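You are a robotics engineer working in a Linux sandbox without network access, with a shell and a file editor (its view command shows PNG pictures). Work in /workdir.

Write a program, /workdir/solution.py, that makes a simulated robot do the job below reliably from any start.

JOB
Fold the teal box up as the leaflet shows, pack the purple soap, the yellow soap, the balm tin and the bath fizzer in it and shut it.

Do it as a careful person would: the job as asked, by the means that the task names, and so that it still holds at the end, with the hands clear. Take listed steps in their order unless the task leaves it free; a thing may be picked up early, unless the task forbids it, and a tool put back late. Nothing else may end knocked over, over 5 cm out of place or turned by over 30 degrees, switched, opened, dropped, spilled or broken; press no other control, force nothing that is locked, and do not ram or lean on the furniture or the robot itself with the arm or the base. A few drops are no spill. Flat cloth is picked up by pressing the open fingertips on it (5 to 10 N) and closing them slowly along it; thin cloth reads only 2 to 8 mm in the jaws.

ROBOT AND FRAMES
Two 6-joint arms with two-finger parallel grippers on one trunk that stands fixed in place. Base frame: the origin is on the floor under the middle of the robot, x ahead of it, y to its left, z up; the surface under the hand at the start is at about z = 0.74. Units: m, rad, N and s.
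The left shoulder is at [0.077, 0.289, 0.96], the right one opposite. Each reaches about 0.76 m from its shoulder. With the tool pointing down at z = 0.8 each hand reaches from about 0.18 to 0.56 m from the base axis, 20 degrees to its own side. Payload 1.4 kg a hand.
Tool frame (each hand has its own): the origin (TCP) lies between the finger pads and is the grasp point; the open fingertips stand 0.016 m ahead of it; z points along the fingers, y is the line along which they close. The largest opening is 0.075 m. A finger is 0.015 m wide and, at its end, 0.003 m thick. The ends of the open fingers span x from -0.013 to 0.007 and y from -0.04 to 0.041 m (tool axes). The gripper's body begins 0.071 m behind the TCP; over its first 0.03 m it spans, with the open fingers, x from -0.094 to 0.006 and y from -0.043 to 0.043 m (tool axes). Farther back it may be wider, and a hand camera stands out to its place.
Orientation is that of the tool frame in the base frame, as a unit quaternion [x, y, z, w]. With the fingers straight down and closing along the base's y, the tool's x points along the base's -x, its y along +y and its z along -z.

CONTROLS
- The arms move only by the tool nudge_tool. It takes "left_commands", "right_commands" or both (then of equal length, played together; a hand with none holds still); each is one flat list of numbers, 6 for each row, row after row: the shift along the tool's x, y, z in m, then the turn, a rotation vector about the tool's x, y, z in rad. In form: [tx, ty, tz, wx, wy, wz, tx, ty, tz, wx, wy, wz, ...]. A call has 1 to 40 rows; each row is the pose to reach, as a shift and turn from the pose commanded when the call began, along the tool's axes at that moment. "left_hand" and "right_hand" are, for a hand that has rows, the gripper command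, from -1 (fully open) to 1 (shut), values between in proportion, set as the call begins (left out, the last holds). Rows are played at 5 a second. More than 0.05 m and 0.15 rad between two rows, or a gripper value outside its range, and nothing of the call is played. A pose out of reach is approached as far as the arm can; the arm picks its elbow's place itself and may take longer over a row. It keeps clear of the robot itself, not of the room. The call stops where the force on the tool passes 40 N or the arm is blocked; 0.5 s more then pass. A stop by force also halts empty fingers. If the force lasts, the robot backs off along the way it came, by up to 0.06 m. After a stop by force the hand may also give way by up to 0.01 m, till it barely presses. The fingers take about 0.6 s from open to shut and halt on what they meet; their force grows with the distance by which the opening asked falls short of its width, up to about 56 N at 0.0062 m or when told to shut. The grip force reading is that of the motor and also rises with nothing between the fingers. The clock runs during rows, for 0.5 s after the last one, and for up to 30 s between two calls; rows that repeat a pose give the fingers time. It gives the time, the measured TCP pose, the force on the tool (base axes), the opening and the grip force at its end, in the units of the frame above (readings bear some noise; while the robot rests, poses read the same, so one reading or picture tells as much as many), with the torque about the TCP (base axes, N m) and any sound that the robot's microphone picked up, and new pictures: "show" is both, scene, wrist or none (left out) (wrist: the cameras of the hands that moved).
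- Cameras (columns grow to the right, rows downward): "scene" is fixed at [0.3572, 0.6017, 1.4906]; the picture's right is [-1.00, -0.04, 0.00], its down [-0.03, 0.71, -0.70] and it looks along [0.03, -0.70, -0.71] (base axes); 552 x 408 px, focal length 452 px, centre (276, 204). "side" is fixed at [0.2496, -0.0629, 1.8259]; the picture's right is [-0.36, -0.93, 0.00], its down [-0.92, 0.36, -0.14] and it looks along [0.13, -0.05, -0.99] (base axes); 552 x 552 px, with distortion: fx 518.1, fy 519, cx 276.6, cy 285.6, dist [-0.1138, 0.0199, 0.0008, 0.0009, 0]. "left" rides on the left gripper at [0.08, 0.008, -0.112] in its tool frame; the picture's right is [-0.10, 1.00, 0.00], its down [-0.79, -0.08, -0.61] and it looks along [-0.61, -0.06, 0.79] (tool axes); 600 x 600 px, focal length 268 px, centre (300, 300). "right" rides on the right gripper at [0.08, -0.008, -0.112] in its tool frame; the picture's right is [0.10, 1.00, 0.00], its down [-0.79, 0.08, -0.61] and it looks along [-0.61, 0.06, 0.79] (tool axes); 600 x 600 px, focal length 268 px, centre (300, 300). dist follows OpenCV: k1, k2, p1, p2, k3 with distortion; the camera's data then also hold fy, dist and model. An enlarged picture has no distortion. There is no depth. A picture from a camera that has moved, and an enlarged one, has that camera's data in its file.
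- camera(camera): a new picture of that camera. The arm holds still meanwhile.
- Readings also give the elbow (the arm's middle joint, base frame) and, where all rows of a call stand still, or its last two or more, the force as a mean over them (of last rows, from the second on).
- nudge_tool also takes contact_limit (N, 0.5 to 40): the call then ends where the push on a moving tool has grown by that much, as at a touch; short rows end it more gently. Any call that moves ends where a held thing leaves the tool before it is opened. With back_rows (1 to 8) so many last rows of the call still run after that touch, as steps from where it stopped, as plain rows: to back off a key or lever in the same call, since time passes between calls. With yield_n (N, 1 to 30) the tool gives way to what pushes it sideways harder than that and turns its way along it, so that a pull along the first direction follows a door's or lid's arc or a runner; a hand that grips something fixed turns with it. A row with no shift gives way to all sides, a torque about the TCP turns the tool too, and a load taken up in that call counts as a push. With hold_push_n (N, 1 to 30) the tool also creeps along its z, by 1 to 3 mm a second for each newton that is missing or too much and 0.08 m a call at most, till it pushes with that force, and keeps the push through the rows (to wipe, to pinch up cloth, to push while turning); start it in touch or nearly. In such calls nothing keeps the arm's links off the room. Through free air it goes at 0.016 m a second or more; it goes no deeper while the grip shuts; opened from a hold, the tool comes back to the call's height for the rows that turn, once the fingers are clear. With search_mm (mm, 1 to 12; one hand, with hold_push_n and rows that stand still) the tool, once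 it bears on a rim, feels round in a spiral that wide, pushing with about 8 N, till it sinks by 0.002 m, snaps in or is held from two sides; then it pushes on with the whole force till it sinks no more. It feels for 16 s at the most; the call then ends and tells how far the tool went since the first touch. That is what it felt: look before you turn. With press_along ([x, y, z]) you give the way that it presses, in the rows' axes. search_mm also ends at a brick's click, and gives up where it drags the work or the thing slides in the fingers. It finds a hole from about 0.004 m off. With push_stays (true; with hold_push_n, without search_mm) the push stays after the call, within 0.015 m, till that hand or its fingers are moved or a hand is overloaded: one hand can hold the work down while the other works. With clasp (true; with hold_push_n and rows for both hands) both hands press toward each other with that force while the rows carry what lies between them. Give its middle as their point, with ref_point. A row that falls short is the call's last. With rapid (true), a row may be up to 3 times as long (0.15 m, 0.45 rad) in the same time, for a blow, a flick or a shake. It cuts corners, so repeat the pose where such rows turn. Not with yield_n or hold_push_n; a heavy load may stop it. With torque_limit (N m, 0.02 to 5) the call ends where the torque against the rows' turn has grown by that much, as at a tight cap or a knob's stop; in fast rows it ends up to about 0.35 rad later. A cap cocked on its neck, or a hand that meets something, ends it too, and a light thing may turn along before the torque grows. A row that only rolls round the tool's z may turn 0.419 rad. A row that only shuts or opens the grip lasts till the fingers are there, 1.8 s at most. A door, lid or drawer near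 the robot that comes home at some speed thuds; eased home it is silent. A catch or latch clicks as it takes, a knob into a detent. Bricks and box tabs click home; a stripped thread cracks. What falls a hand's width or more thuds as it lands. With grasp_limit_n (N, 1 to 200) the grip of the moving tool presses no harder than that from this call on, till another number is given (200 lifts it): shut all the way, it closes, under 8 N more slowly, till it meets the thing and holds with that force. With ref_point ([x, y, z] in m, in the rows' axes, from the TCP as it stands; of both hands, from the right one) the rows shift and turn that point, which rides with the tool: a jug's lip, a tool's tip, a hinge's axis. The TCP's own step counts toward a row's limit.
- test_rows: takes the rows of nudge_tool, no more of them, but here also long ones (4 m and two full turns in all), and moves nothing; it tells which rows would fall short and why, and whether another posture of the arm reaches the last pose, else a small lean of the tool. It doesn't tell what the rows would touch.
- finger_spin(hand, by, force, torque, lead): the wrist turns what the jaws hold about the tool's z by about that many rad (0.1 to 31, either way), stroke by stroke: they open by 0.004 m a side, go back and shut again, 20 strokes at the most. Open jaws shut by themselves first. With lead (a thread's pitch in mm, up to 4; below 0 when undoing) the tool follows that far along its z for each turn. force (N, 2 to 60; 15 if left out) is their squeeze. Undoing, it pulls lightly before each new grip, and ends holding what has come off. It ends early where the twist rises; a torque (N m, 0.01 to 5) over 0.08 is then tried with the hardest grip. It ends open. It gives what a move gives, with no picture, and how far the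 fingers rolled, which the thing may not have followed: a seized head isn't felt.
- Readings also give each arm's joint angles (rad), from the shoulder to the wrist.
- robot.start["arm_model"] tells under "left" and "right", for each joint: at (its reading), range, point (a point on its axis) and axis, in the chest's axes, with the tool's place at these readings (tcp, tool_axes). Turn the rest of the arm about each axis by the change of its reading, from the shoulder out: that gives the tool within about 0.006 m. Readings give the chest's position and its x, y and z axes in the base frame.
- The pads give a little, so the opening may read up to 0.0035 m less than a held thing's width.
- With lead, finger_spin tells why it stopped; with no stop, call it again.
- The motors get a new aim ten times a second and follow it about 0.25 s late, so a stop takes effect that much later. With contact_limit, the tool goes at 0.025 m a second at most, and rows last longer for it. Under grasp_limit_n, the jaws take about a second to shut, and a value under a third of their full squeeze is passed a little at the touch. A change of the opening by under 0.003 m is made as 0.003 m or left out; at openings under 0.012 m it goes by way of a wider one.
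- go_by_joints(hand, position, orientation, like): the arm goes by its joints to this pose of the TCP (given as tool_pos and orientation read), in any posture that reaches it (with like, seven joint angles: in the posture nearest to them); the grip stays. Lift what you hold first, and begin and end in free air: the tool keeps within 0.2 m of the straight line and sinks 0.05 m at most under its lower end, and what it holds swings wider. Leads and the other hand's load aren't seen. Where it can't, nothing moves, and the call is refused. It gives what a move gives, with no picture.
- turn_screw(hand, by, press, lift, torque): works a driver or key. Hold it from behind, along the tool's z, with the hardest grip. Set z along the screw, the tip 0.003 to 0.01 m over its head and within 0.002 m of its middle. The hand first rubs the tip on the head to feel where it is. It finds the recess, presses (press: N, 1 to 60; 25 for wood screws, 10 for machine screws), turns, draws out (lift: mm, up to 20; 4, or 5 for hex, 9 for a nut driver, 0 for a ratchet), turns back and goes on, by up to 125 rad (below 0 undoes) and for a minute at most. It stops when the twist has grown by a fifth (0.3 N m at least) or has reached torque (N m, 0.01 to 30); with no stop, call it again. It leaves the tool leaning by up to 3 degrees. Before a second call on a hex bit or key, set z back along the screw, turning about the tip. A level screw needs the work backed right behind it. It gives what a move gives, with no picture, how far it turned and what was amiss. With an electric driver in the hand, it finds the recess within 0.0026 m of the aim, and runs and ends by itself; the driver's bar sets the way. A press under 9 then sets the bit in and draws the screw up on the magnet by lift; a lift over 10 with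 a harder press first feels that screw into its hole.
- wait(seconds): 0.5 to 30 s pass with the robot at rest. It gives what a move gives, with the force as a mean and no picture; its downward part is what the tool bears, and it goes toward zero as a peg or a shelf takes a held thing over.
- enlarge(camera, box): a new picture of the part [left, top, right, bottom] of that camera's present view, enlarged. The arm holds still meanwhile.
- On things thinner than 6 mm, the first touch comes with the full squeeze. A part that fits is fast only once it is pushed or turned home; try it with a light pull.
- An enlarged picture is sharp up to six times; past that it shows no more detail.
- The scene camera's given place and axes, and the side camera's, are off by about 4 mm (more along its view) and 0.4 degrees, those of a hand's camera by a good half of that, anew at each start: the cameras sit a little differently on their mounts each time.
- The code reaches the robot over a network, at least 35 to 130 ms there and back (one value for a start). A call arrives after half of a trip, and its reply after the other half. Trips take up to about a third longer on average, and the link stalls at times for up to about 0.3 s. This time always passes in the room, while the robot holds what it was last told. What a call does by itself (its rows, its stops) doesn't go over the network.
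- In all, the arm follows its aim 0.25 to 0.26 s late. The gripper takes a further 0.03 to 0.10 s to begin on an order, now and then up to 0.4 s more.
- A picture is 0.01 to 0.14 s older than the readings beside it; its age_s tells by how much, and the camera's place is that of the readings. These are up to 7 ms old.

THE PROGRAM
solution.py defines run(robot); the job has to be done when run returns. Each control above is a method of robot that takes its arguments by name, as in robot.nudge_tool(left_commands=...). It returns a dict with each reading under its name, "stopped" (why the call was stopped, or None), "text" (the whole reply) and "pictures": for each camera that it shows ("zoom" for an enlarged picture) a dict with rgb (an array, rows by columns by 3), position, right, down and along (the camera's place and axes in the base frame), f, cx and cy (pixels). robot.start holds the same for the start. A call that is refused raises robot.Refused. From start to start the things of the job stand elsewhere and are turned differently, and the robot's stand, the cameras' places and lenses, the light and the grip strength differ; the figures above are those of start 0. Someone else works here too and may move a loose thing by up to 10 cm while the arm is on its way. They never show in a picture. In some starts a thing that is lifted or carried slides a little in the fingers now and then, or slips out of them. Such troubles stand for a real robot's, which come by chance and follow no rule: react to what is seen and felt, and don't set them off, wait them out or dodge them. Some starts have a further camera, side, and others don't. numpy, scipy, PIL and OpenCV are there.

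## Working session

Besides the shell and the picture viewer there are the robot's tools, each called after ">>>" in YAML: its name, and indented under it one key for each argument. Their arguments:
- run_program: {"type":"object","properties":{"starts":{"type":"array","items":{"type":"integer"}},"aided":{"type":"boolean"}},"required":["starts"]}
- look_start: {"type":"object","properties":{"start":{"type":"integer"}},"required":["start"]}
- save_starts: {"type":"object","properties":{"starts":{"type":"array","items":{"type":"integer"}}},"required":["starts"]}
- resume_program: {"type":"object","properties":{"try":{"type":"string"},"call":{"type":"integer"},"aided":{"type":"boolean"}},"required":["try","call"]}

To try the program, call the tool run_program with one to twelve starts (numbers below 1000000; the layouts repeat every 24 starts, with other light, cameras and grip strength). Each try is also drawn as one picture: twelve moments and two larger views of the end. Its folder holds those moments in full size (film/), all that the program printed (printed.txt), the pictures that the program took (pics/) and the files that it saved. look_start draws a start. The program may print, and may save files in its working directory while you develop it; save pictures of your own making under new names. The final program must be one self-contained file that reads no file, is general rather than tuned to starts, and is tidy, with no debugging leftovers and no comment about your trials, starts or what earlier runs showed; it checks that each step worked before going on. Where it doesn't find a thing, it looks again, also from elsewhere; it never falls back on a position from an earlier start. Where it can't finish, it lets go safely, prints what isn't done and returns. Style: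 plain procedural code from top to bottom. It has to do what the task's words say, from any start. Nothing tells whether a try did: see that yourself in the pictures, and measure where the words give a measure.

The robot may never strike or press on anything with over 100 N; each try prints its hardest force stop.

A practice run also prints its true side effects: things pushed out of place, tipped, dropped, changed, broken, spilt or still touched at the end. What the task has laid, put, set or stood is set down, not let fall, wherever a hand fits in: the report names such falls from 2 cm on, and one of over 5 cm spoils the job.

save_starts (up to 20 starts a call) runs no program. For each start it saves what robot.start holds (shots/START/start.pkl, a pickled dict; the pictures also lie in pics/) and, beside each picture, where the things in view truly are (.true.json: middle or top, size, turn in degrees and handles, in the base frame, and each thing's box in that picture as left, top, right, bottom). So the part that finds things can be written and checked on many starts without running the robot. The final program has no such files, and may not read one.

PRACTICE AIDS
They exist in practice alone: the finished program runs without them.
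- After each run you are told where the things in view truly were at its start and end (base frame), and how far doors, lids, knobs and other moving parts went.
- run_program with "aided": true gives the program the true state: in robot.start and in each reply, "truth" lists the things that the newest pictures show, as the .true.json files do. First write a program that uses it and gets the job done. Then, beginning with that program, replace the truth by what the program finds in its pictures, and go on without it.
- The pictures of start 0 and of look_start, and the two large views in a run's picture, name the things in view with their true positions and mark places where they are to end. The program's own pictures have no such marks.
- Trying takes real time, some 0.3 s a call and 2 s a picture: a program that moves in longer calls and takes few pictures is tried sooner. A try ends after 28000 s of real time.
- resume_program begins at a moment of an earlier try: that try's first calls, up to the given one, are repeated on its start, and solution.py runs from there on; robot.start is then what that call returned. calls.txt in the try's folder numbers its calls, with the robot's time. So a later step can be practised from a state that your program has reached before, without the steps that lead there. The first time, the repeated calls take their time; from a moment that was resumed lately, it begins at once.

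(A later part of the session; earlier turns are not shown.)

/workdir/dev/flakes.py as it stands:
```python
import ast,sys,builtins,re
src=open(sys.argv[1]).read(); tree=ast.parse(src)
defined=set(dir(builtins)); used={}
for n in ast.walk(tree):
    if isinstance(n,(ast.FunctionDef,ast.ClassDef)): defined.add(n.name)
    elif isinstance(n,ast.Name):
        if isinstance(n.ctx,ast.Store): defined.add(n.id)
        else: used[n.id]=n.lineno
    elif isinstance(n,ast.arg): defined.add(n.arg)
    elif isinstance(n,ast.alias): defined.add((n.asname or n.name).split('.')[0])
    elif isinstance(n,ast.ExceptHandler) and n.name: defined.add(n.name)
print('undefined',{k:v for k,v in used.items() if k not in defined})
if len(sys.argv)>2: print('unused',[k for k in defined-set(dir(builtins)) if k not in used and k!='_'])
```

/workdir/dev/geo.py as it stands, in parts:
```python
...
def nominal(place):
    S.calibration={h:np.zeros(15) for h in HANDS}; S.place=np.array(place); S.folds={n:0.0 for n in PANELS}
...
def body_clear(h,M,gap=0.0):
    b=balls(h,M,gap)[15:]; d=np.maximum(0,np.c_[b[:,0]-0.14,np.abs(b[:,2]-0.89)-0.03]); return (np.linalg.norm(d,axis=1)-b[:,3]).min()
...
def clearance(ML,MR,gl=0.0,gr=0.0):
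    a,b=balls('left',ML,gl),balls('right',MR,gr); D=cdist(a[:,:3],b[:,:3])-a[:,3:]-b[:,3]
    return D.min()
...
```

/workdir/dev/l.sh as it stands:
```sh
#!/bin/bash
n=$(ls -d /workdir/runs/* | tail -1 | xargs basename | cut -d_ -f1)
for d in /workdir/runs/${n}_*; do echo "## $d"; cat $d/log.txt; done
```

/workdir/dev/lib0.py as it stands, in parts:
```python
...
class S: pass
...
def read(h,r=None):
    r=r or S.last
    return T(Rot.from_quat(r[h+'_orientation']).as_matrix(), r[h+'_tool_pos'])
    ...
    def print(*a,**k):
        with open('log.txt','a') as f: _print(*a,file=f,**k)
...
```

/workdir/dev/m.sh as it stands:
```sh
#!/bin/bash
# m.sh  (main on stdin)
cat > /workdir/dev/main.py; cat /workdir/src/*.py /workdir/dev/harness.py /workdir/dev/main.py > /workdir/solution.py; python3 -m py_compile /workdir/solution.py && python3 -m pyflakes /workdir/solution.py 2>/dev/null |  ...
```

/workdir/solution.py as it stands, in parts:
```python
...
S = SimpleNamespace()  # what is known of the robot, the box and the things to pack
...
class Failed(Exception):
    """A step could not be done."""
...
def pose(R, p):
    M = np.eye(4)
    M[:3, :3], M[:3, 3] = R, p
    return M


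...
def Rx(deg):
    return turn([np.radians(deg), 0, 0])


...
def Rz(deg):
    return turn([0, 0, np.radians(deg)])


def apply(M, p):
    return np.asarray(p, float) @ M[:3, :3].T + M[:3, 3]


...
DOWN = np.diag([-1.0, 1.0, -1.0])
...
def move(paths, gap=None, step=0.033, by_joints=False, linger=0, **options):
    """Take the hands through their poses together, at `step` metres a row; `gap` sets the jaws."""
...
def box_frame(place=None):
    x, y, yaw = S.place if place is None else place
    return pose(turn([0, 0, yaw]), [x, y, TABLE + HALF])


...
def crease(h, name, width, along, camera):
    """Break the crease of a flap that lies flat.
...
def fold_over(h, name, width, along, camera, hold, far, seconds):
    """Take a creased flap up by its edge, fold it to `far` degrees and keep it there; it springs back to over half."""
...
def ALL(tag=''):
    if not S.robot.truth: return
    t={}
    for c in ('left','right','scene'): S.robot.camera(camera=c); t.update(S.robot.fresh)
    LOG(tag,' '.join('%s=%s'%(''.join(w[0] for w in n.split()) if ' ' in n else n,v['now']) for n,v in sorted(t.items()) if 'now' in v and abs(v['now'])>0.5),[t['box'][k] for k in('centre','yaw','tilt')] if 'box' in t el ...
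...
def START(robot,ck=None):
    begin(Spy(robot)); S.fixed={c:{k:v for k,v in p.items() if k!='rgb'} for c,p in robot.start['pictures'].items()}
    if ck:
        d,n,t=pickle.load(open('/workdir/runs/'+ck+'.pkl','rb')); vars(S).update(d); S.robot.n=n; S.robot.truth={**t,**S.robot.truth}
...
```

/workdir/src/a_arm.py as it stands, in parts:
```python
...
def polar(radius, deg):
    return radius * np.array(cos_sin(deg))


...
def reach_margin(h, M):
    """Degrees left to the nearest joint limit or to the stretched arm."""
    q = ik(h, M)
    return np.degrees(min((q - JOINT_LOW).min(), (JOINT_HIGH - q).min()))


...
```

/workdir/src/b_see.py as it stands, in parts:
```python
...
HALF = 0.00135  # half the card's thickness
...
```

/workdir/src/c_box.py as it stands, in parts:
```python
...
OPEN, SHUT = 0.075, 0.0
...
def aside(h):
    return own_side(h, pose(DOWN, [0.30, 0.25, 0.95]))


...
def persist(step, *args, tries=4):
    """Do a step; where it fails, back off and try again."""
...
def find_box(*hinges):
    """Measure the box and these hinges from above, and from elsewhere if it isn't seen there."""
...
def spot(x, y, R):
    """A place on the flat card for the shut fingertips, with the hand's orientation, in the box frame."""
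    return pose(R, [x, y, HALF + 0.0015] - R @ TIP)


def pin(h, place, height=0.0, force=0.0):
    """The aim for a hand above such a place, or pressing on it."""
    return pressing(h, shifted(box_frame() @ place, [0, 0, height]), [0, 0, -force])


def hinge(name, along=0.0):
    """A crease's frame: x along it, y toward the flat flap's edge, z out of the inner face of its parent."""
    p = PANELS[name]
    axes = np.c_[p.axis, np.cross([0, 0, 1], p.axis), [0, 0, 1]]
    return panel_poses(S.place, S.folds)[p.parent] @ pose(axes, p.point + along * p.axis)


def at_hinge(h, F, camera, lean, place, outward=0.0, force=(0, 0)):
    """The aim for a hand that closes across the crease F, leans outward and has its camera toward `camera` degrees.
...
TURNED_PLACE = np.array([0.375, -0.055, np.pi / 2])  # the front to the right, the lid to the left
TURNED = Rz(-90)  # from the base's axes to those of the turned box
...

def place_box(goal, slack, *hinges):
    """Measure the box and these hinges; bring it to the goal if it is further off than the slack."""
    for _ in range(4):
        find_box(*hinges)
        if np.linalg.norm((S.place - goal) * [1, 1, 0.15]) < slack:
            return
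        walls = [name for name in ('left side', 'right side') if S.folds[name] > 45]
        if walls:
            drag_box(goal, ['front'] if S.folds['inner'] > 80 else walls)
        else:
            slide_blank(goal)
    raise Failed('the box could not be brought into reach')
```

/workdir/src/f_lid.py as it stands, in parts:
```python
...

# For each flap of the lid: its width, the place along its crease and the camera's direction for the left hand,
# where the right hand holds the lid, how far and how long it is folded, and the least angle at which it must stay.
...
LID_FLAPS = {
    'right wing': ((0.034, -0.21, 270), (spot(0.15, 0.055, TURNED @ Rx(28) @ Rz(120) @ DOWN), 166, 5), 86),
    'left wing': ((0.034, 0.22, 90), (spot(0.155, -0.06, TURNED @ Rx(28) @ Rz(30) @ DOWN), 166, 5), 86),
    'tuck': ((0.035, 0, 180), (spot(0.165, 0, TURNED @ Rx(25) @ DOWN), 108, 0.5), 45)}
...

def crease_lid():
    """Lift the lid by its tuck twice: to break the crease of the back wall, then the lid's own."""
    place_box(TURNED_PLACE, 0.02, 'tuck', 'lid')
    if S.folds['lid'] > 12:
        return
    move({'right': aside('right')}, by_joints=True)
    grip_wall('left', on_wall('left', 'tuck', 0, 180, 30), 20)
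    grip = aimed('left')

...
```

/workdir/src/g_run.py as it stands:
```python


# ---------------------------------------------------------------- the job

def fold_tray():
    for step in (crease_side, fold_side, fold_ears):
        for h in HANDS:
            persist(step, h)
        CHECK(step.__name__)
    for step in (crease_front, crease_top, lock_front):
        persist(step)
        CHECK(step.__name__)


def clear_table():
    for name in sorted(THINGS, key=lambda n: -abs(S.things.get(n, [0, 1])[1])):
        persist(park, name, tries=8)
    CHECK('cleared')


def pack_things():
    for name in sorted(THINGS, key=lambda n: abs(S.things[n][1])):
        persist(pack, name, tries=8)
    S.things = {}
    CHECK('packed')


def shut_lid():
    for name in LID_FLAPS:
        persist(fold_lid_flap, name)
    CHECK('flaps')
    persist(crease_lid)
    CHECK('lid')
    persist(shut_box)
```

View /workdir/runs/076_start1/film.png

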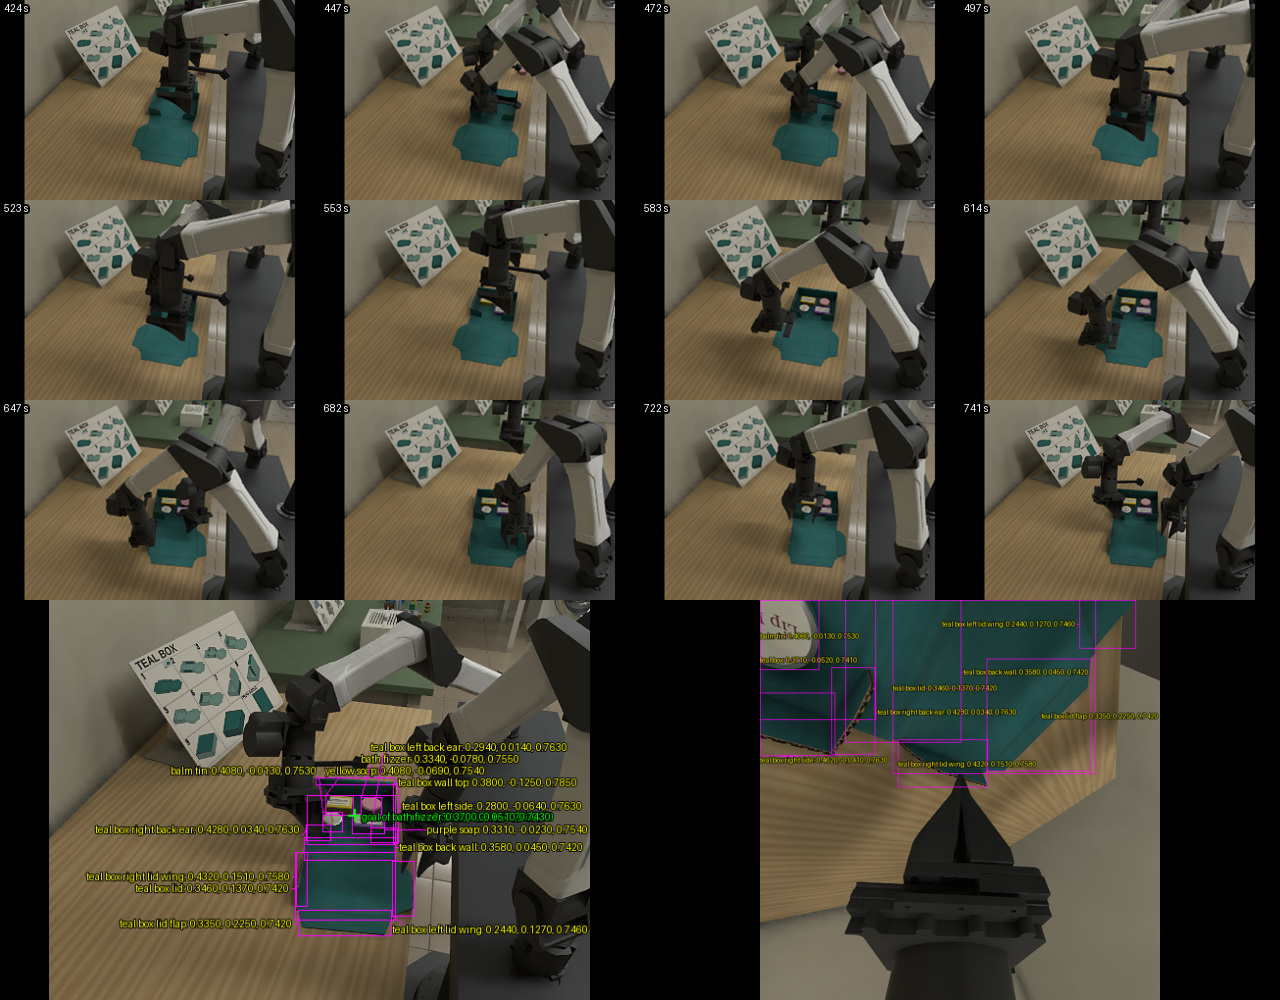

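```bash
cd /workdir; cat > /tmp/g1.py <<'EOF'
exec(open('/workdir/dev/geo.py').read())
def poses(name):
    (width,along,camera),(hold,far,sec),least=LID_FLAPS[name]
    F=hinge(name,along); gap=0.026; low=0.62*width
    f=lambda y,z,force=(0,0): at_hinge('left',F,camera,14,(y,z),gap/2,force)
    def astride(gap, roll, height=0.0, force=(0, 0), share=0.0):
        span = gap + 0.004
        place = [width - 0.068, HALF + height] + share * polar(span, roll)
        return at_hinge('left', F, camera, -roll, place, (share - 0.5) * span, force)
    L=[(f(width+0.01,z),gap) for z in (0.06,0.012,0)]+[(f(*polar(low,a)+polar(HALF,a-90),(-8,0)),gap) for a in (100,far)]
    L+=[(astride(OPEN,-2,0.06),OPEN),(astride(OPEN,-2,0,(0,-22),0.5),OPEN),(astride(0.055,18,0,(-2,-24)),0.055)]
    R=[pin('right',hold,0.07),pin('right',hold,0,26)]
    return L,R
for name in LID_FLAPS:
    print(name)
    for x,y,yaw in [(0.368,-0.055,1.689),(0.375,-0.055,1.571),(0.385,-0.055,1.571),(0.395,-0.055,1.571),(0.405,-0.055,1.571),(0.375,-0.055,1.5),(0.385,-0.055,1.5),(0.385,-0.055,1.64),(0.385,-0.035,1.571),(0.385,-0.075,1.571)]:
        nominal((x,y,yaw)); L,R=poses(name)
        print((x,y,yaw),'body',[round(1000*body_clear('left',M,g)) for M,g in L],'reach',[round(reach_margin('left',M)) for M,g in L],'R',[round(reach_margin('right',M)) for M in R],[round(1000*body_clear('right',M)) for M in R],'cl',round(1000*min(clearance(M,R[1],g) for M,g in L[:5])))
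EOF
python3 /tmp/g1.py
```

```text
right wing
(0.368, -0.055, 1.689) body [291, 291, 291, 207, 189, 225, 201, 138] reach [10, 10, 10, 10, 9, 7, 7, 6] R [50, 52] [72, 62] cl 60
(0.375, -0.055, 1.571) body [334, 334, 334, 244, 228, 268, 244, 178] reach [3, 11, 13, 11, 16, 13, 13, 14] R [56, 57] [97, 78] cl 65
(0.385, -0.055, 1.571) body [344, 344, 344, 254, 238, 278, 254, 187] reach [-1, 7, 9, 9, 15, 14, 14, 14] R [55, 56] [107, 88] cl 66
(0.395, -0.055, 1.571) body [354, 354, 354, 264, 248, 288, 263, 197] reach [-9, 2, 4, 7, 13, 14, 14, 15] R [54, 55] [117, 97] cl 67
(0.405, -0.055, 1.571) body [356, 362, 363, 275, 259, 298, 273, 207] reach [-13, -9, -9, 4, 11, 14, 14, 15] R [53, 54] [127, 107] cl 68
(0.375, -0.055, 1.5) body [348, 348, 349, 259, 243, 282, 262, 193] reach [-9, 2, 4, 7, 13, 17, 17, 18] R [59, 61] [108, 84] cl 69
(0.385, -0.055, 1.5) body [350, 356, 358, 270, 253, 292, 272, 203] reach [-13, -9, -9, 4, 11, 17, 17, 18] R [58, 60] [118, 94] cl 69
(0.385, -0.055, 1.64) body [323, 323, 323, 238, 222, 257, 232, 169] reach [7, 13, 13, 13, 13, 10, 10, 10] R [51, 53] [96, 82] cl 63
(0.385, -0.035, 1.571) body [344, 344, 344, 254, 238, 278, 254, 187] reach [0, 9, 10, 10, 16, 16, 16, 17] R [56, 58] [107, 88] cl 69
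(0.385, -0.075, 1.571) body [344, 344, 344, 255, 239, 278, 254, 188] reach [-4, 6, 7, 8, 14, 11, 11, 11] R [53, 55] [107, 87] cl 63
left wing
(0.368, -0.055, 1.689) body [13, 13, 10, 75, 87, 43, 55, 116] reach [33, 29, 28, 36, 38, 42, 36, 55] R [26, 38] [190, 178] cl 32
(0.375, -0.055, 1.571) body [45, 39, 36, 104, 114, 75, 78, 141] reach [32, 28, 27, 38, 40, 45, 39, 50] R [23, 35] [203, 187] cl 31
(0.385, -0.055, 1.571) body [55, 48, 46, 113, 123, 85, 86, 150] reach [33, 29, 29, 40, 42, 47, 41, 49] R [15, 29] [213, 197] cl 31
(0.395, -0.055, 1.571) body [65, 58, 56, 123, 131, 95, 94, 160] reach [35, 31, 30, 41, 44, 49, 43, 47] R [4, 21] [223, 208] cl 32
(0.405, -0.055, 1.571) body [75, 68, 65, 132, 140, 105, 102, 169] reach [36, 32, 32, 43, 46, 50, 45, 46] R [-9, 10] [230, 219] cl 32
(0.375, -0.055, 1.5) body [54, 51, 49, 117, 125, 85, 84, 150] reach [31, 28, 27, 39, 42, 46, 40, 48] R [24, 36] [207, 188] cl 31
(0.385, -0.055, 1.5) body [64, 61, 59, 126, 133, 95, 92, 159] reach [33, 29, 29, 41, 44, 48, 42, 46] R [17, 30] [217, 198] cl 31
(0.385, -0.055, 1.64) body [40, 37, 34, 101, 112, 70, 77, 142] reach [34, 30, 30, 39, 41, 46, 40, 51] R [15, 28] [210, 196] cl 33
(0.385, -0.035, 1.571) body [55, 48, 46, 114, 123, 85, 84, 150] reach [30, 26, 25, 36, 39, 44, 38, 49] R [-9, 17] [213, 200] cl 32
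(0.385, -0.075, 1.571) body [55, 48, 46, 112, 123, 85, 88, 151] reach [37, 33, 33, 43, 46, 50, 44, 48] R [25, 37] [213, 194] cl 32
tuck
(0.368, -0.055, 1.689) body [88, 87, 87, 100, 100, 94, 84, 102] reach [51, 49, 49, 53, 53, 47, 52, 53] R [46, 51] [114, 105] cl 60
(0.375, -0.055, 1.571) body [133, 132, 132, 134, 134, 133, 122, 129] reach [44, 54, 56, 55, 55, 43, 59, 50] R [46, 49] [133, 120] cl 60
(0.385, -0.055, 1.571) body [143, 142, 142, 144, 144, 143, 131, 138] reach [43, 52, 54, 54, 54, 42, 57, 49] R [44, 47] [143, 129] cl 60
(0.395, -0.055, 1.571) body [153, 152, 152, 153, 154, 153, 141, 148] reach [42, 51, 53, 52, 52, 40, 56, 47] R [40, 45] [153, 138] cl 60
(0.405, -0.055, 1.571) body [163, 162, 162, 163, 163, 163, 150, 157] reach [41, 49, 51, 51, 51, 39, 54, 46] R [35, 43] [163, 148] cl 60
(0.375, -0.055, 1.5) body [156, 155, 155, 151, 151, 152, 141, 142] reach [40, 49, 51, 50, 51, 40, 56, 49] R [47, 48] [141, 125] cl 59
(0.385, -0.055, 1.5) body [166, 165, 165, 161, 161, 162, 150, 151] reach [39, 48, 50, 49, 49, 39, 54, 47] R [43, 47] [151, 135] cl 59
(0.385, -0.055, 1.64) body [120, 120, 120, 127, 128, 124, 113, 126] reach [47, 56, 59, 58, 58, 44, 60, 50] R [43, 47] [136, 124] cl 60
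(0.385, -0.035, 1.571) body [143, 142, 142, 143, 143, 143, 131, 138] reach [42, 51, 53, 53, 53, 42, 58, 50] R [37, 43] [143, 132] cl 61
(0.385, -0.075, 1.571) body [143, 142, 142, 144, 144, 143, 131, 139] reach [44, 53, 55, 55, 55, 41, 57, 47] R [46, 50] [143, 126] cl 58
```

```bash
cd /workdir; grep -h "found\|drag\|checkpoint" runs/068_start{0,3}/log.txt | cut -c1-130 | head -90
```

```text
112 == checkpoint cleared call 72
113 found [ 0.3928  0.0126 -0.3631] {'left side': 0}
128 found [ 0.4041  0.0544 -0.1441] {'left side': 0}
141 found [ 0.4101  0.06   -0.0594] {'left side': 0}
163 found [ 0.4117  0.0551 -0.0465] {'right side': 0}
183 == checkpoint crease_side call 134
186 found [ 0.4123  0.0528 -0.0507] {'left side': 12}
216 found [ 0.4112  0.0546 -0.0528] {'right side': 13}
243 == checkpoint fold_side call 176
246 found [ 0.4107  0.0545 -0.0582] {'left side': 83, 'left back ear': 3, 'left front ear': -1}
291 found [ 0.4105  0.0553 -0.059 ] {'left side': 77, 'left back ear': 84, 'left front ear': 75}
293 found [ 0.4107  0.0554 -0.0593] {'right side': 81, 'right back ear': -1, 'right front ear': -1}
338 found [ 0.4114  0.0554 -0.0569] {'right side': 73, 'right back ear': 81, 'right front ear': 90}
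338 == checkpoint fold_ears call 220
340 found [ 0.4116  0.0554 -0.0569] {'left side': 76, 'right side': 73, 'front': 0}
340 drag right [ 0.4062 -0.0392  0.7754] 13.566
363 found [ 0.3721 -0.0549  1.5697] {'left side': 79, 'right side': 78, 'front': 2}
393 found [ 0.3782 -0.0587  1.5916] {'front': 12}
393 == checkpoint crease_front call 249
395 found [ 0.3783 -0.0586  1.5919] {'front': 8, 'top': 8}
419 found [ 0.3782 -0.0581  1.5914] {'front': 23, 'top': 20}
419 == checkpoint crease_top call 270
421 found [ 0.3781 -0.0582  1.5914] {'front': 24, 'top': 18, 'inner': 2}
467 found [ 0.3797 -0.0596  1.6004] {'front': 24, 'top': 41, 'inner': 60}
509 found [ 0.3801 -0.0565  1.599 ] {'front': 27, 'top': 30, 'inner': 100}
551 found [ 0.3806 -0.0572  1.5999] {'front': 28, 'top': 30, 'inner': 81}
117 == checkpoint cleared call 72
118 found [0.3825 0.053  0.743 ] {'left side': 0}
134 found [0.3942 0.0493 0.377 ] {'left side': 0}
148 found [0.4038 0.0503 0.1885] {'left side': 0}
162 found [0.4123 0.0554 0.0619] {'left side': 0}
187 found [0.4125 0.053  0.0698] {'right side': -1}
210 == checkpoint crease_side call 150
213 found [0.4127 0.053  0.061 ] {'left side': 13}
243 found [0.4118 0.0549 0.0612] {'right side': 12}
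270 == checkpoint fold_side call 192
273 found [0.4124 0.0542 0.0602] {'left side': 83, 'left back ear': 1, 'left front ear': -2}
319 found [0.4122 0.0564 0.0589] {'left side': 77, 'left back ear': 83, 'left front ear': 81}
321 found [0.4119 0.056  0.0582] {'right side': 80, 'right back ear': -3, 'right front ear': -2}
366 found [0.4123 0.0573 0.059 ] {'right side': 75, 'right back ear': 84, 'right front ear': 86}
366 == checkpoint fold_ears call 236
368 found [0.4124 0.0573 0.0589] {'left side': 78, 'right side': 75, 'front': -1}
368 drag right [ 0.418  -0.0367  0.7756] 10.883
391 found [ 0.3726 -0.0537  1.5739] {'left side': 79, 'right side': 79, 'front': 1}
420 found [ 0.3801 -0.0584  1.604 ] {'front': 12}
420 == checkpoint crease_front call 265
422 found [ 0.3797 -0.0582  1.6039] {'front': 8, 'top': 10}
446 found [ 0.3796 -0.0569  1.6052] {'front': 21, 'top': 25}
446 == checkpoint crease_top call 286
448 found [ 0.3796 -0.0569  1.6051] {'front': 21, 'top': 21, 'inner': 5}
493 found [ 0.3809 -0.0593  1.6153] {'front': 88, 'top': 23, 'inner': 12}
536 found [ 0.3784 -0.0284  1.6195] {'front': 46, 'top': 41, 'inner': 118}
536 drag right [ 0.3828 -0.1179  0.7711] 34.115
553 found [ 0.3792 -0.0053  1.6319] {'front': 18, 'top': 38, 'inner': 27}
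553 drag right [ 0.2844 -0.0111  0.776 ] 34.6
573 found [ 0.3779 -0.0538  1.5961] {'front': 17, 'top': 33, 'inner': 32}
```

```bash
cd /workdir; python3 - <<'EOF'
import re
p='src/c_box.py'; s=open(p).read()
s=s.replace('''def place_box(goal, slack, *hinges):
    """Measure the box and these hinges; bring it to the goal if it is further off than the slack."""
    for _ in range(4):
        find_box(*hinges)
        if np.linalg.norm((S.place - goal) * [1, 1, 0.15]) < slack:
            return
''','''def place_box(goal, slack, *hinges, about=0.0):
    """Measure the box and these hinges; bring it to the goal if it is off by more than the slack at x = `about`."""
    for _ in range(4):
        find_box(*hinges)
        off = apply(box_frame() - box_frame(goal), [about, 0, 0]) + [0, 0, 0.15 * (S.place - goal)[2]]
        if np.linalg.norm(off) < slack:
            return
''')
open(p,'w').write(s)
p='src/f_lid.py'; s=open(p).read()
a=s.index('# For each flap'); b=s.index('def crease_lid():')
s=s[:a]+'''# For each flap of the lid: where the box has to lie; the flap's width, the place along its crease and the camera's
# direction for the left hand; where the right hand holds the lid, how far and how long the flap is folded; and the
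# least angle at which it must stay. The wings have to pass the sides by themselves; the tuck keeps some spring.
LID_FLAPS = {
    'right wing': SimpleNamespace(place=TURNED_PLACE + [-0.011, 0, 0], edge=(0.034, -0.21, 270), least=86,
                                  fold=(spot(0.15, 0.055, TURNED @ Rx(28) @ Rz(120) @ DOWN), 166, 5)),
    'left wing': SimpleNamespace(place=TURNED_PLACE + [0.002, -0.005, 0], edge=(0.034, 0.22, 90), least=86,
                                 fold=(spot(0.155, -0.06, TURNED @ Rx(28) @ Rz(30) @ DOWN), 166, 5)),
    'tuck': SimpleNamespace(place=TURNED_PLACE, edge=(0.035, 0, 180), least=45,
                            fold=(spot(0.165, 0, TURNED @ Rx(25) @ DOWN), 108, 0.5))}


def crease_flap(name):
    place_box(LID_FLAPS[name].place, 0.018, name, about=0.2)
    if S.folds[name] < 7:
        crease('left', name, *LID_FLAPS[name].edge)


def fold_flap(name):
    flap = LID_FLAPS[name]
    place_box(flap.place, 0.015, name, about=0.2)
    move({'right': aside('right'), 'left': pose(Rz(flap.edge[2] - 180) @ DOWN, (0.38, 0.18, 0.9))}, by_joints=True)
    fold_over('left', name, *flap.edge, *flap.fold)
    if S.folds[name] < flap.least:
        raise Failed(f'the {name} does not stay in')


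'''+s[b:]
open(p,'w').write(s)
p='src/g_run.py'; s=open(p).read()
s=s.replace("""        persist(fold_lid_flap, name)
""","""        persist(crease_flap, name)
        persist(fold_flap, name)
""")
open(p,'w').write(s)
EOF
dev/m.sh <<'EOF'
def main(robot):
    START(robot,'076_start1/ck_packed')
    shut_lid()
    ALL('end')
EOF
python3 dev/flakes.py solution.py
```

```text
undefined {}
```

>>> resume_program:
  try: "076_start1"
  call: 391
  aided: true

```text
start 1: the program ran to its end; ended at 1113 s after 437 calls; force stops 0; side effects: none; picture: runs/077_start1/film.png
truly, at the start (base frame, m): teal box middle [0.417, 0.082, 0.741], turned -86.0 degrees; purple soap middle [0.517, 0.274, 0.751], turned 9.0 degrees; teal box inside top [0.418, 0.082, 0.743], turned -86.0 degrees; yellow soap middle [0.409, -0.383, 0.751], turned 153.0 degrees; balm tin middle [0.338, 0.294, 0.75], turned -80.0 degrees; bath fizzer middle [0.62, -0.145, 0.752], turned -24.0 degrees; teal box left front ear middle [0.309, 0.188, 0.741], turned to -0.0 degrees (shut 90.0, open 0.0); teal box left side middle [0.409, 0.194, 0.741], turned to 0.0 degrees (shut 90.0, open 0.0); teal box front wall middle [0.319, 0.075, 0.741], turned to -0.0 degrees (shut 90.0, open 0.0); teal box wall top middle [0.294, 0.074, 0.741], turned to -0.0 degrees (shut 90.0, open 0.0); teal box inner wall middle [0.269, 0.072, 0.741], turned to 0.0 degrees (shut 90.0, open 0.0); teal box left back ear middle [0.507, 0.2, 0.741], turned to 0.0 degrees (shut 90.0, open 0.0); teal box right front ear middle [0.324, -0.038, 0.741], turned to -0.0 degrees (shut 90.0, open 0.0); teal box back wall middle [0.515, 0.088, 0.741], turned to -0.0 degrees (shut 90.0, open 0.0); teal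 box right side middle [0.424, -0.031, 0.741], turned to 0.0 degrees (shut 90.0, open 0.0); teal box left lid wing middle [0.604, 0.197, 0.741], turned to 0.0 degrees (shut 90.0, open 0.0)
truly, at the end (base frame, m): teal box middle [0.39, -0.037, 0.741], turned -3.0 degrees; purple soap middle [0.361, -0.021, 0.754], turned 12.0 degrees; teal box inside top [0.39, -0.035, 0.743], turned -3.0 degrees; yellow soap middle [0.423, -0.064, 0.754], turned 175.0 degrees; balm tin middle [0.437, -0.023, 0.753], turned -108.0 degrees; bath fizzer middle [0.349, -0.069, 0.755], turned -129.0 degrees; teal box lid flap middle [0.395, 0.049, 0.913], turned to 6.5 degrees (shut 90.0, open 0.0); teal box left lid wing middle [0.309, 0.055, 0.826], turned to 93.3 degrees (shut 90.0, open 0.0); teal box lid middle [0.396, 0.067, 0.827], turned to 80.5 degrees (shut 90.0, open 0.0); teal box wall top middle [0.386, -0.11, 0.785], turned to 86.5 degrees (shut 90.0, open 0.0); teal box front wall middle [0.386, -0.114, 0.763], turned to 89.3 degrees (shut 90.0, open 0.0); teal box inner wall middle [0.386, -0.107, 0.764], turned to 92.5 degrees (shut 90.0, open 0.0); teal box left side middle [0.298, -0.032, 0.763], turned to 88.8 degrees (shut 90.0, open 0.0); teal box left back ear middle [0.326, 0.034, 0.763], turned to 103.7 degrees (shut 90.0, open 0.0); teal box back wall middle [0.396, 0.06, 0.749], turned to 20.0 degrees (shut 90.0, open 0.0); teal box right lid wing middle [0.48, 0.046, 0.826], turned to 95.3 degrees (shut 90.0, open 0.0)
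truly, parts that move: teal box left front ear turns from 90 (shut) to 0 (open) degrees: -0 at the start, -0 to 89.5 on the way, 89.5 at the end; teal box left side turns from 90 (shut) to 0 (open) degrees: 0 at the start, 0 to 89.1 on the way, 88.8 at the end; teal box front wall turns from 90 (shut) to 0 (open) degrees: -0 at the start, -0 to 90.6 on the way, 89.3 at the end; teal box wall top turns from 90 (shut) to 0 (open) degrees: -0 at the start, -0 to 90 on the way, 86.5 at the end; teal box inner wall turns from 90 (shut) to 0 (open) degrees: 0 at the start, 0 to 92.7 on the way, 92.5 at the end; teal box left back ear turns from 90 (shut) to 0 (open) degrees: 0 at the start, 0 to 172 on the way, 103.7 at the end; teal box right front ear turns from 90 (shut) to 0 (open) degrees: -0 at the start, -0 to -0 on the way, -0 at the end; teal box back wall turns from 90 (shut) to 0 (open) degrees: -0 at the start, -0.1 to 65.7 on the way, 20 at the end
```

```bash
cd /workdir; dev/l.sh | cut -c1-200
```

```text
## /workdir/runs/077_start1
576 found [ 0.3766 -0.0594  1.5852] {'right wing': 0}
583 !!LOOK True 1.0 [78] call 397
591 squeezed right wing 0.066 [ 0.0283 -0.007 ]
597 rolled right wing 0.054 rw=13.2
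602 !!LOOK True 1.0 [76] call 411
602 creased right wing 10.404 rw=13.2
606 found [ 0.3762 -0.0595  1.5892] {'right wing': 14}
631 far rw=162.3 [-0.0292  0.0083] [-4.   0.2 -2.4] [  0.5  -0.3 -24.5]
640 set right wing True 101.917 [ 0.376  -0.0582  1.5914] rw=95.3
646 found [ 0.3759 -0.0596  1.5903] {'left wing': 0}
659 squeezed left wing 0.064 [ 0.036  -0.0033]
666 rolled left wing 0.059 lw=39.3
670 creased left wing 15.989 lw=16.7
675 found [ 0.3752 -0.0591  1.5923] {'left wing': 17}
697 far lw=160.5 [-0.026   0.0099] [ 6.1 -1.1 -2.8] [  0.9   0.  -24.6]
706 set left wing True 70.989 [ 0.3734 -0.0592  1.5967] lw=64.2
706 !!FAILED fold_flap ['left wing'] the left wing does not stay in
714 found [ 0.3747 -0.0589  1.5974] {'left wing': 71}
736 far lw=159.9 [-0.0204  0.0075] [ 3.2 -0.4 -3. ] [  0.8  -0.1 -24.3]
746 set left wing True 99.821 [ 0.374  -0.0596  1.5946] lw=93.3
751 found [ 0.3753 -0.0597  1.5956] {'tuck': -3}
754 !!LOOK True 1.0 [78] call 514
761 squeezed tuck 0.063 [ 0.0377 -0.004 ]
769 rolled tuck 0.052 tuck=38.7
773 creased tuck 7.456 tuck=14.7
776 found [ 0.375  -0.0644  1.5985] {'tuck': 12}
792 far tuck=110.4 [-0.0097  0.0233] [ 2.2 -4.1 -2.5] [  0.8  -0.5 -23.9]
797 set tuck True 67.292 [ 0.3711 -0.0612  1.5738] tuck=58.1
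797 == checkpoint flaps call 549
800 found [ 0.3751 -0.0634  1.5984] {'tuck': 60, 'lid': 0}
809 gripped 0.002
820 back bw=23.6 lid=30.1 tuck=47.5 lw=93.3 rw=92.4 [0.7 1.  2.9] [  0.8  -0.3 -14.2]
837 lid bw=0.0 lid=51.7 tuck=55.6 lw=93.3 rw=92.4 [ 0.8 -0.3  1.7] [  0.8   0.1 -15.1]
848 found [ 0.375  -0.0626  1.5976] {'lid': 20}
848 lid bw=2.7 fw=89.3 iw=89.1 lbe=83.5 ls=89.1 lw=93.3 lid=20.0 rw=92.4 tuck=58.3 wt=89.9 [[0.377, -0.061, 0.741], 2.0, 0]
848 == checkpoint lid call 584
850 state [45259, 31434, 18082, 13563, 10559, 13304]
851 found [ 0.375  -0.0616  1.6005] {'back': 7, 'lid': 16}
851 lid bw=2.7 fw=89.3 iw=89.1 lbe=83.5 ls=89.1 lw=93.3 lid=20.0 rw=92.4 tuck=58.3 wt=89.9 [[0.377, -0.061, 0.741], 2.0, 0]
868 raised [ 0.3752 -0.0772  1.6146] 108.564 bw=64.8 lid=92.1 tuck=58.1 lw=106.3 rw=104.6 [-0.0373  0.0682] [-0.  -0.4 -1.2]
878 taken bw=59.9 lid=97.6 tuck=-30.7 [-0.003   0.0885] [-0.1  0.8  1. ]
888 (25, 52) bw=30.0 lid=128.9 tuck=-6.1 [-0.0153  0.0915] [-0.1  0.1  0.2]
888 (25, 66) bw=30.1 lid=128.9 tuck=-6.1 [-0.0172  0.0878] [-0.4  0.1 -0.1]
889 (24, 80) bw=30.3 lid=129.0 tuck=-6.1 [-0.0204  0.0797] [-0.   0.2 -0.3]
890 (22, 92) bw=30.5 lid=129.0 tuck=-6.1 [-0.0249  0.0743] [-0.1 -0.5  0.1]
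892 (19, 98) bw=30.7 lid=129.0 tuck=-6.1 [-0.0219  0.0677] [-0.1 -0.3  0.9]
893 (16, 100) bw=30.9 lid=129.1 tuck=-6.1 [-0.0227  0.0628] [-0.  -0.3  0.4]
894 (13, 100) bw=31.2 lid=129.2 tuck=1.8 [-0.0206  0.0562] [-0.  -0.2 -0.5]
895 (11.5, 98) bw=31.4 lid=129.3 tuck=7.5 [-0.0197  0.0523] [-0.2 -0.7 -0.4]
902 down bw=31.7 lid=130.0 tuck=6.7 [0.0095 0.0381] [ 0.1 -0.6  1.5]
907 state [19517, 29375, 34287, 42005, 21800, 19969]
909 found [ 0.3786 -0.06    1.5929] {'back': 36, 'lid': 70}
909 lid bw=27.9 fw=89.3 iw=89.2 lbe=103.7 ls=89.0 lw=93.3 lid=81.5 rw=95.2 tuck=6.5 wt=89.9 [[0.379, -0.063, 0.741], 2.0, 0]
909 !!FAILED shut_box [] the lid does not stay shut
914 state [20191, 29080, 35954, 46429, 26671, 24438]
915 found [ 0.378  -0.0584  1.5879] {'back': 37, 'lid': 70}
915 lid bw=27.9 fw=89.3 iw=89.2 lbe=103.7 ls=89.0 lw=93.3 lid=81.5 rw=95.2 tuck=6.5 wt=89.9 [[0.379, -0.063, 0.741], 2.0, 0]
932 raised [ 0.3806 -0.059   1.5566] 67.976 bw=52.4 lid=105.4 tuck=6.4 lw=98.8 rw=99.1 [-0.047   0.0664] [-0.1 -0.7 -1.1]
935 taken bw=52.3 lid=105.6 tuck=6.4 [-0.0094  0.0911] [-0.1 -0.7  1.3]
944 (25, 52) bw=29.3 lid=116.8 tuck=7.8 [-0.0113  0.0883] [ 0.  -0.5  0.8]
946 (25, 66) bw=29.6 lid=115.6 tuck=6.9 [-0.0171  0.0873] [-0.1 -0.4  0.3]
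946 (24, 80) bw=25.5 lid=120.8 tuck=6.7 [-0.0179  0.0817] [-0.3  0.6 -1.1]
948 (22, 92) bw=22.2 lid=126.1 tuck=6.7 [-0.0194  0.0758] [-0.3  1.8 -2.1]
949 (19, 98) bw=22.2 lid=127.9 tuck=6.7 [-0.0189  0.0705] [ 0.4  3.8 -3.6]
950 (16, 100) bw=22.3 lid=128.0 tuck=6.7 [-0.0202  0.0677] [ 1.3  6.  -6.9]
951 (13, 100) bw=22.3 lid=128.1 tuck=6.7 [-0.0214  0.0639] [ 2.   6.3 -9.3]
952 (11.5, 98) bw=23.5 lid=128.1 tuck=6.7 [-0.0205  0.0607] [ 2.   5.4 -9.5]
959 down bw=33.2 lid=129.1 tuck=6.7 [0.0137 0.057 ] [  2.5   6.1 -17.1]
965 state [8729, 16274, 25286, 38265, 25253, 23030]
967 found [ 0.3788 -0.0845  1.5576] {'back': 32, 'lid': 69}
967 lid bw=23.9 fw=89.3 iw=90.6 lbe=103.7 ls=88.9 lw=93.3 lid=80.5 rw=95.2 tuck=6.5 wt=88.4 [[0.381, -0.092, 0.741], 0.0, 0]
967 !!FAILED shut_box [] the lid does not stay shut
972 state [16404, 25407, 33289, 43174, 24219, 22694]
974 found [ 0.3796 -0.0879  1.5587] {'back': 33, 'lid': 68}
974 drag right [ 0.3787 -0.1648  0.7763] 34.986
982 gripped 0.009
989 found [ 0.3758 -0.0604  1.5623] {'back': 20, 'lid': 74}
989 lid bw=23.7 fw=89.3 iw=92.5 lbe=103.5 ls=88.9 lw=93.3 lid=79.6 rw=95.2 tuck=6.5 wt=86.6 [[0.378, -0.058, 0.741], 0.0, 0]
1006 raised [ 0.3784 -0.0684  1.5547] 112.653 bw=41.5 lid=113.6 tuck=6.4 lw=98.3 rw=99.2 [-0.0406  0.065 ] [-0.1 -0.3 -0.8]
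1017 taken bw=43.0 lid=117.5 tuck=-6.2 [-0.0088  0.0929] [-0.  -0.2  0.2]
1026 (25, 52) bw=31.7 lid=128.9 tuck=-6.0 [-0.0123  0.0897] [-0.1  0.  -0.3]
1027 (25, 66) bw=32.0 lid=129.0 tuck=-6.0 [-0.0154  0.085 ] [-0.   0.5 -0.6]
1028 (24, 80) bw=32.3 lid=129.1 tuck=-6.0 [-0.0225  0.0801] [ 0.2 -0.1 -0.5]
1029 (22, 92) bw=32.5 lid=129.2 tuck=-6.0 [-0.024   0.0743] [-0.1 -0.6  0.9]
1030 (19, 98) bw=32.6 lid=129.4 tuck=-6.0 [-0.0218  0.0698] [0.1 0.2 0.5]
1031 (16, 100) bw=32.7 lid=129.6 tuck=-6.0 [-0.0228  0.0635] [0.3 0.3 0.2]
1033 (13, 100) bw=32.7 lid=129.8 tuck=-4.6 [-0.021   0.0564] [-0.3 -0.1 -0.1]
1034 (11.5, 98) bw=32.7 lid=129.9 tuck=2.6 [-0.0192  0.0518] [-0.2 -0.3 -0.1]
1040 down bw=31.6 lid=131.1 tuck=6.7 [0.0101 0.0385] [ 0.3 -0.2  0.4]
1046 state [20975, 32597, 36170, 27973, 14864, 16029]
1047 found [ 0.3822 -0.0527  1.5337] {'back': 47, 'lid': 47}
1047 lid bw=20.5 fw=89.3 iw=92.5 lbe=103.7 ls=88.8 lw=93.3 lid=80.6 rw=95.3 tuck=6.5 wt=86.5 [[0.385, -0.047, 0.741], -2.0, 0]
1047 !!FAILED shut_box [] the lid does not stay shut
1052 state [23717, 34082, 41047, 37530, 21636, 21637]
1054 found [ 0.3838 -0.0484  1.5326] {'back': 45, 'lid': 50}
1054 lid bw=20.5 fw=89.3 iw=92.5 lbe=103.7 ls=88.8 lw=93.3 lid=80.6 rw=95.3 tuck=6.5 wt=86.5 [[0.385, -0.047, 0.741], -2.0, 0]
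1071 raised [ 0.3854 -0.0562  1.5272] 110.231 bw=43.1 lid=112.3 tuck=6.4 lw=98.2 rw=99.1 [-0.0409  0.0648] [-0.1 -0.  -0.4]
1081 taken bw=43.9 lid=116.4 tuck=-6.2 [-0.0103  0.0937] [-0.2 -0.4  0.4]
1090 (25, 52) bw=30.9 lid=128.8 tuck=-6.0 [-0.0117  0.0905] [0.2 0.1 0.2]
1092 (25, 66) bw=31.3 lid=128.9 tuck=-6.0 [-0.0187  0.0864] [-0.4 -0.6  0.5]
1092 (24, 80) bw=31.6 lid=129.0 tuck=-6.0 [-0.0204  0.0797] [-0.  -0.7  0.2]
1093 (22, 92) bw=31.8 lid=129.0 tuck=-6.0 [-0.0216  0.0738] [-0.1 -0.6  0.8]
1094 (19, 98) bw=32.1 lid=129.1 tuck=-6.0 [-0.0228  0.0689] [-0.3 -0.6  1.2]
1096 (16, 100) bw=32.3 lid=129.3 tuck=-6.0 [-0.0216  0.0639] [0.  0.  0.2]
1097 (13, 100) bw=32.5 lid=129.4 tuck=-2.3 [-0.0207  0.056 ] [0.4 0.1 0. ]
1098 (11.5, 98) bw=32.6 lid=129.6 tuck=1.9 [-0.0205  0.0525] [ 0.1 -0.6  0.1]
1104 down bw=32.0 lid=130.7 tuck=6.7 [0.0101 0.0387] [-0.1 -0.2  1. ]
1110 state [18642, 29370, 34610, 26196, 12517, 14562]
1112 found [ 0.389  -0.043   1.5097] {'back': 47, 'lid': 45}
1112 lid bw=20.0 fw=89.3 iw=92.5 lbe=103.7 ls=88.8 lw=93.3 lid=80.5 rw=95.3 tuck=6.5 wt=86.5 [[0.39, -0.037, 0.741], -3.0, 0]
1112 !!FAILED shut_box [] the lid does not stay shut
1112 Traceback (most recent call last):
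  File "solution.py", line 1494, in run
    try: main(robot)
         ~~~~^^^^^^^
  File "solution.py", line 1526, in main
    shut_lid()
    ~~~~~~~~^^
  File "solution.py", line 1446, in shut_lid
    persist(shut_box)
    ~~~~~~~^^^^^^^^^^
  File "solution.py", line 711, in persist
    return step(*args)
  File "solution.py", line 1411, in shut_box
    raise Failed('the lid does not stay shut')
<run_path>.Failed: the lid does not stay shut
```

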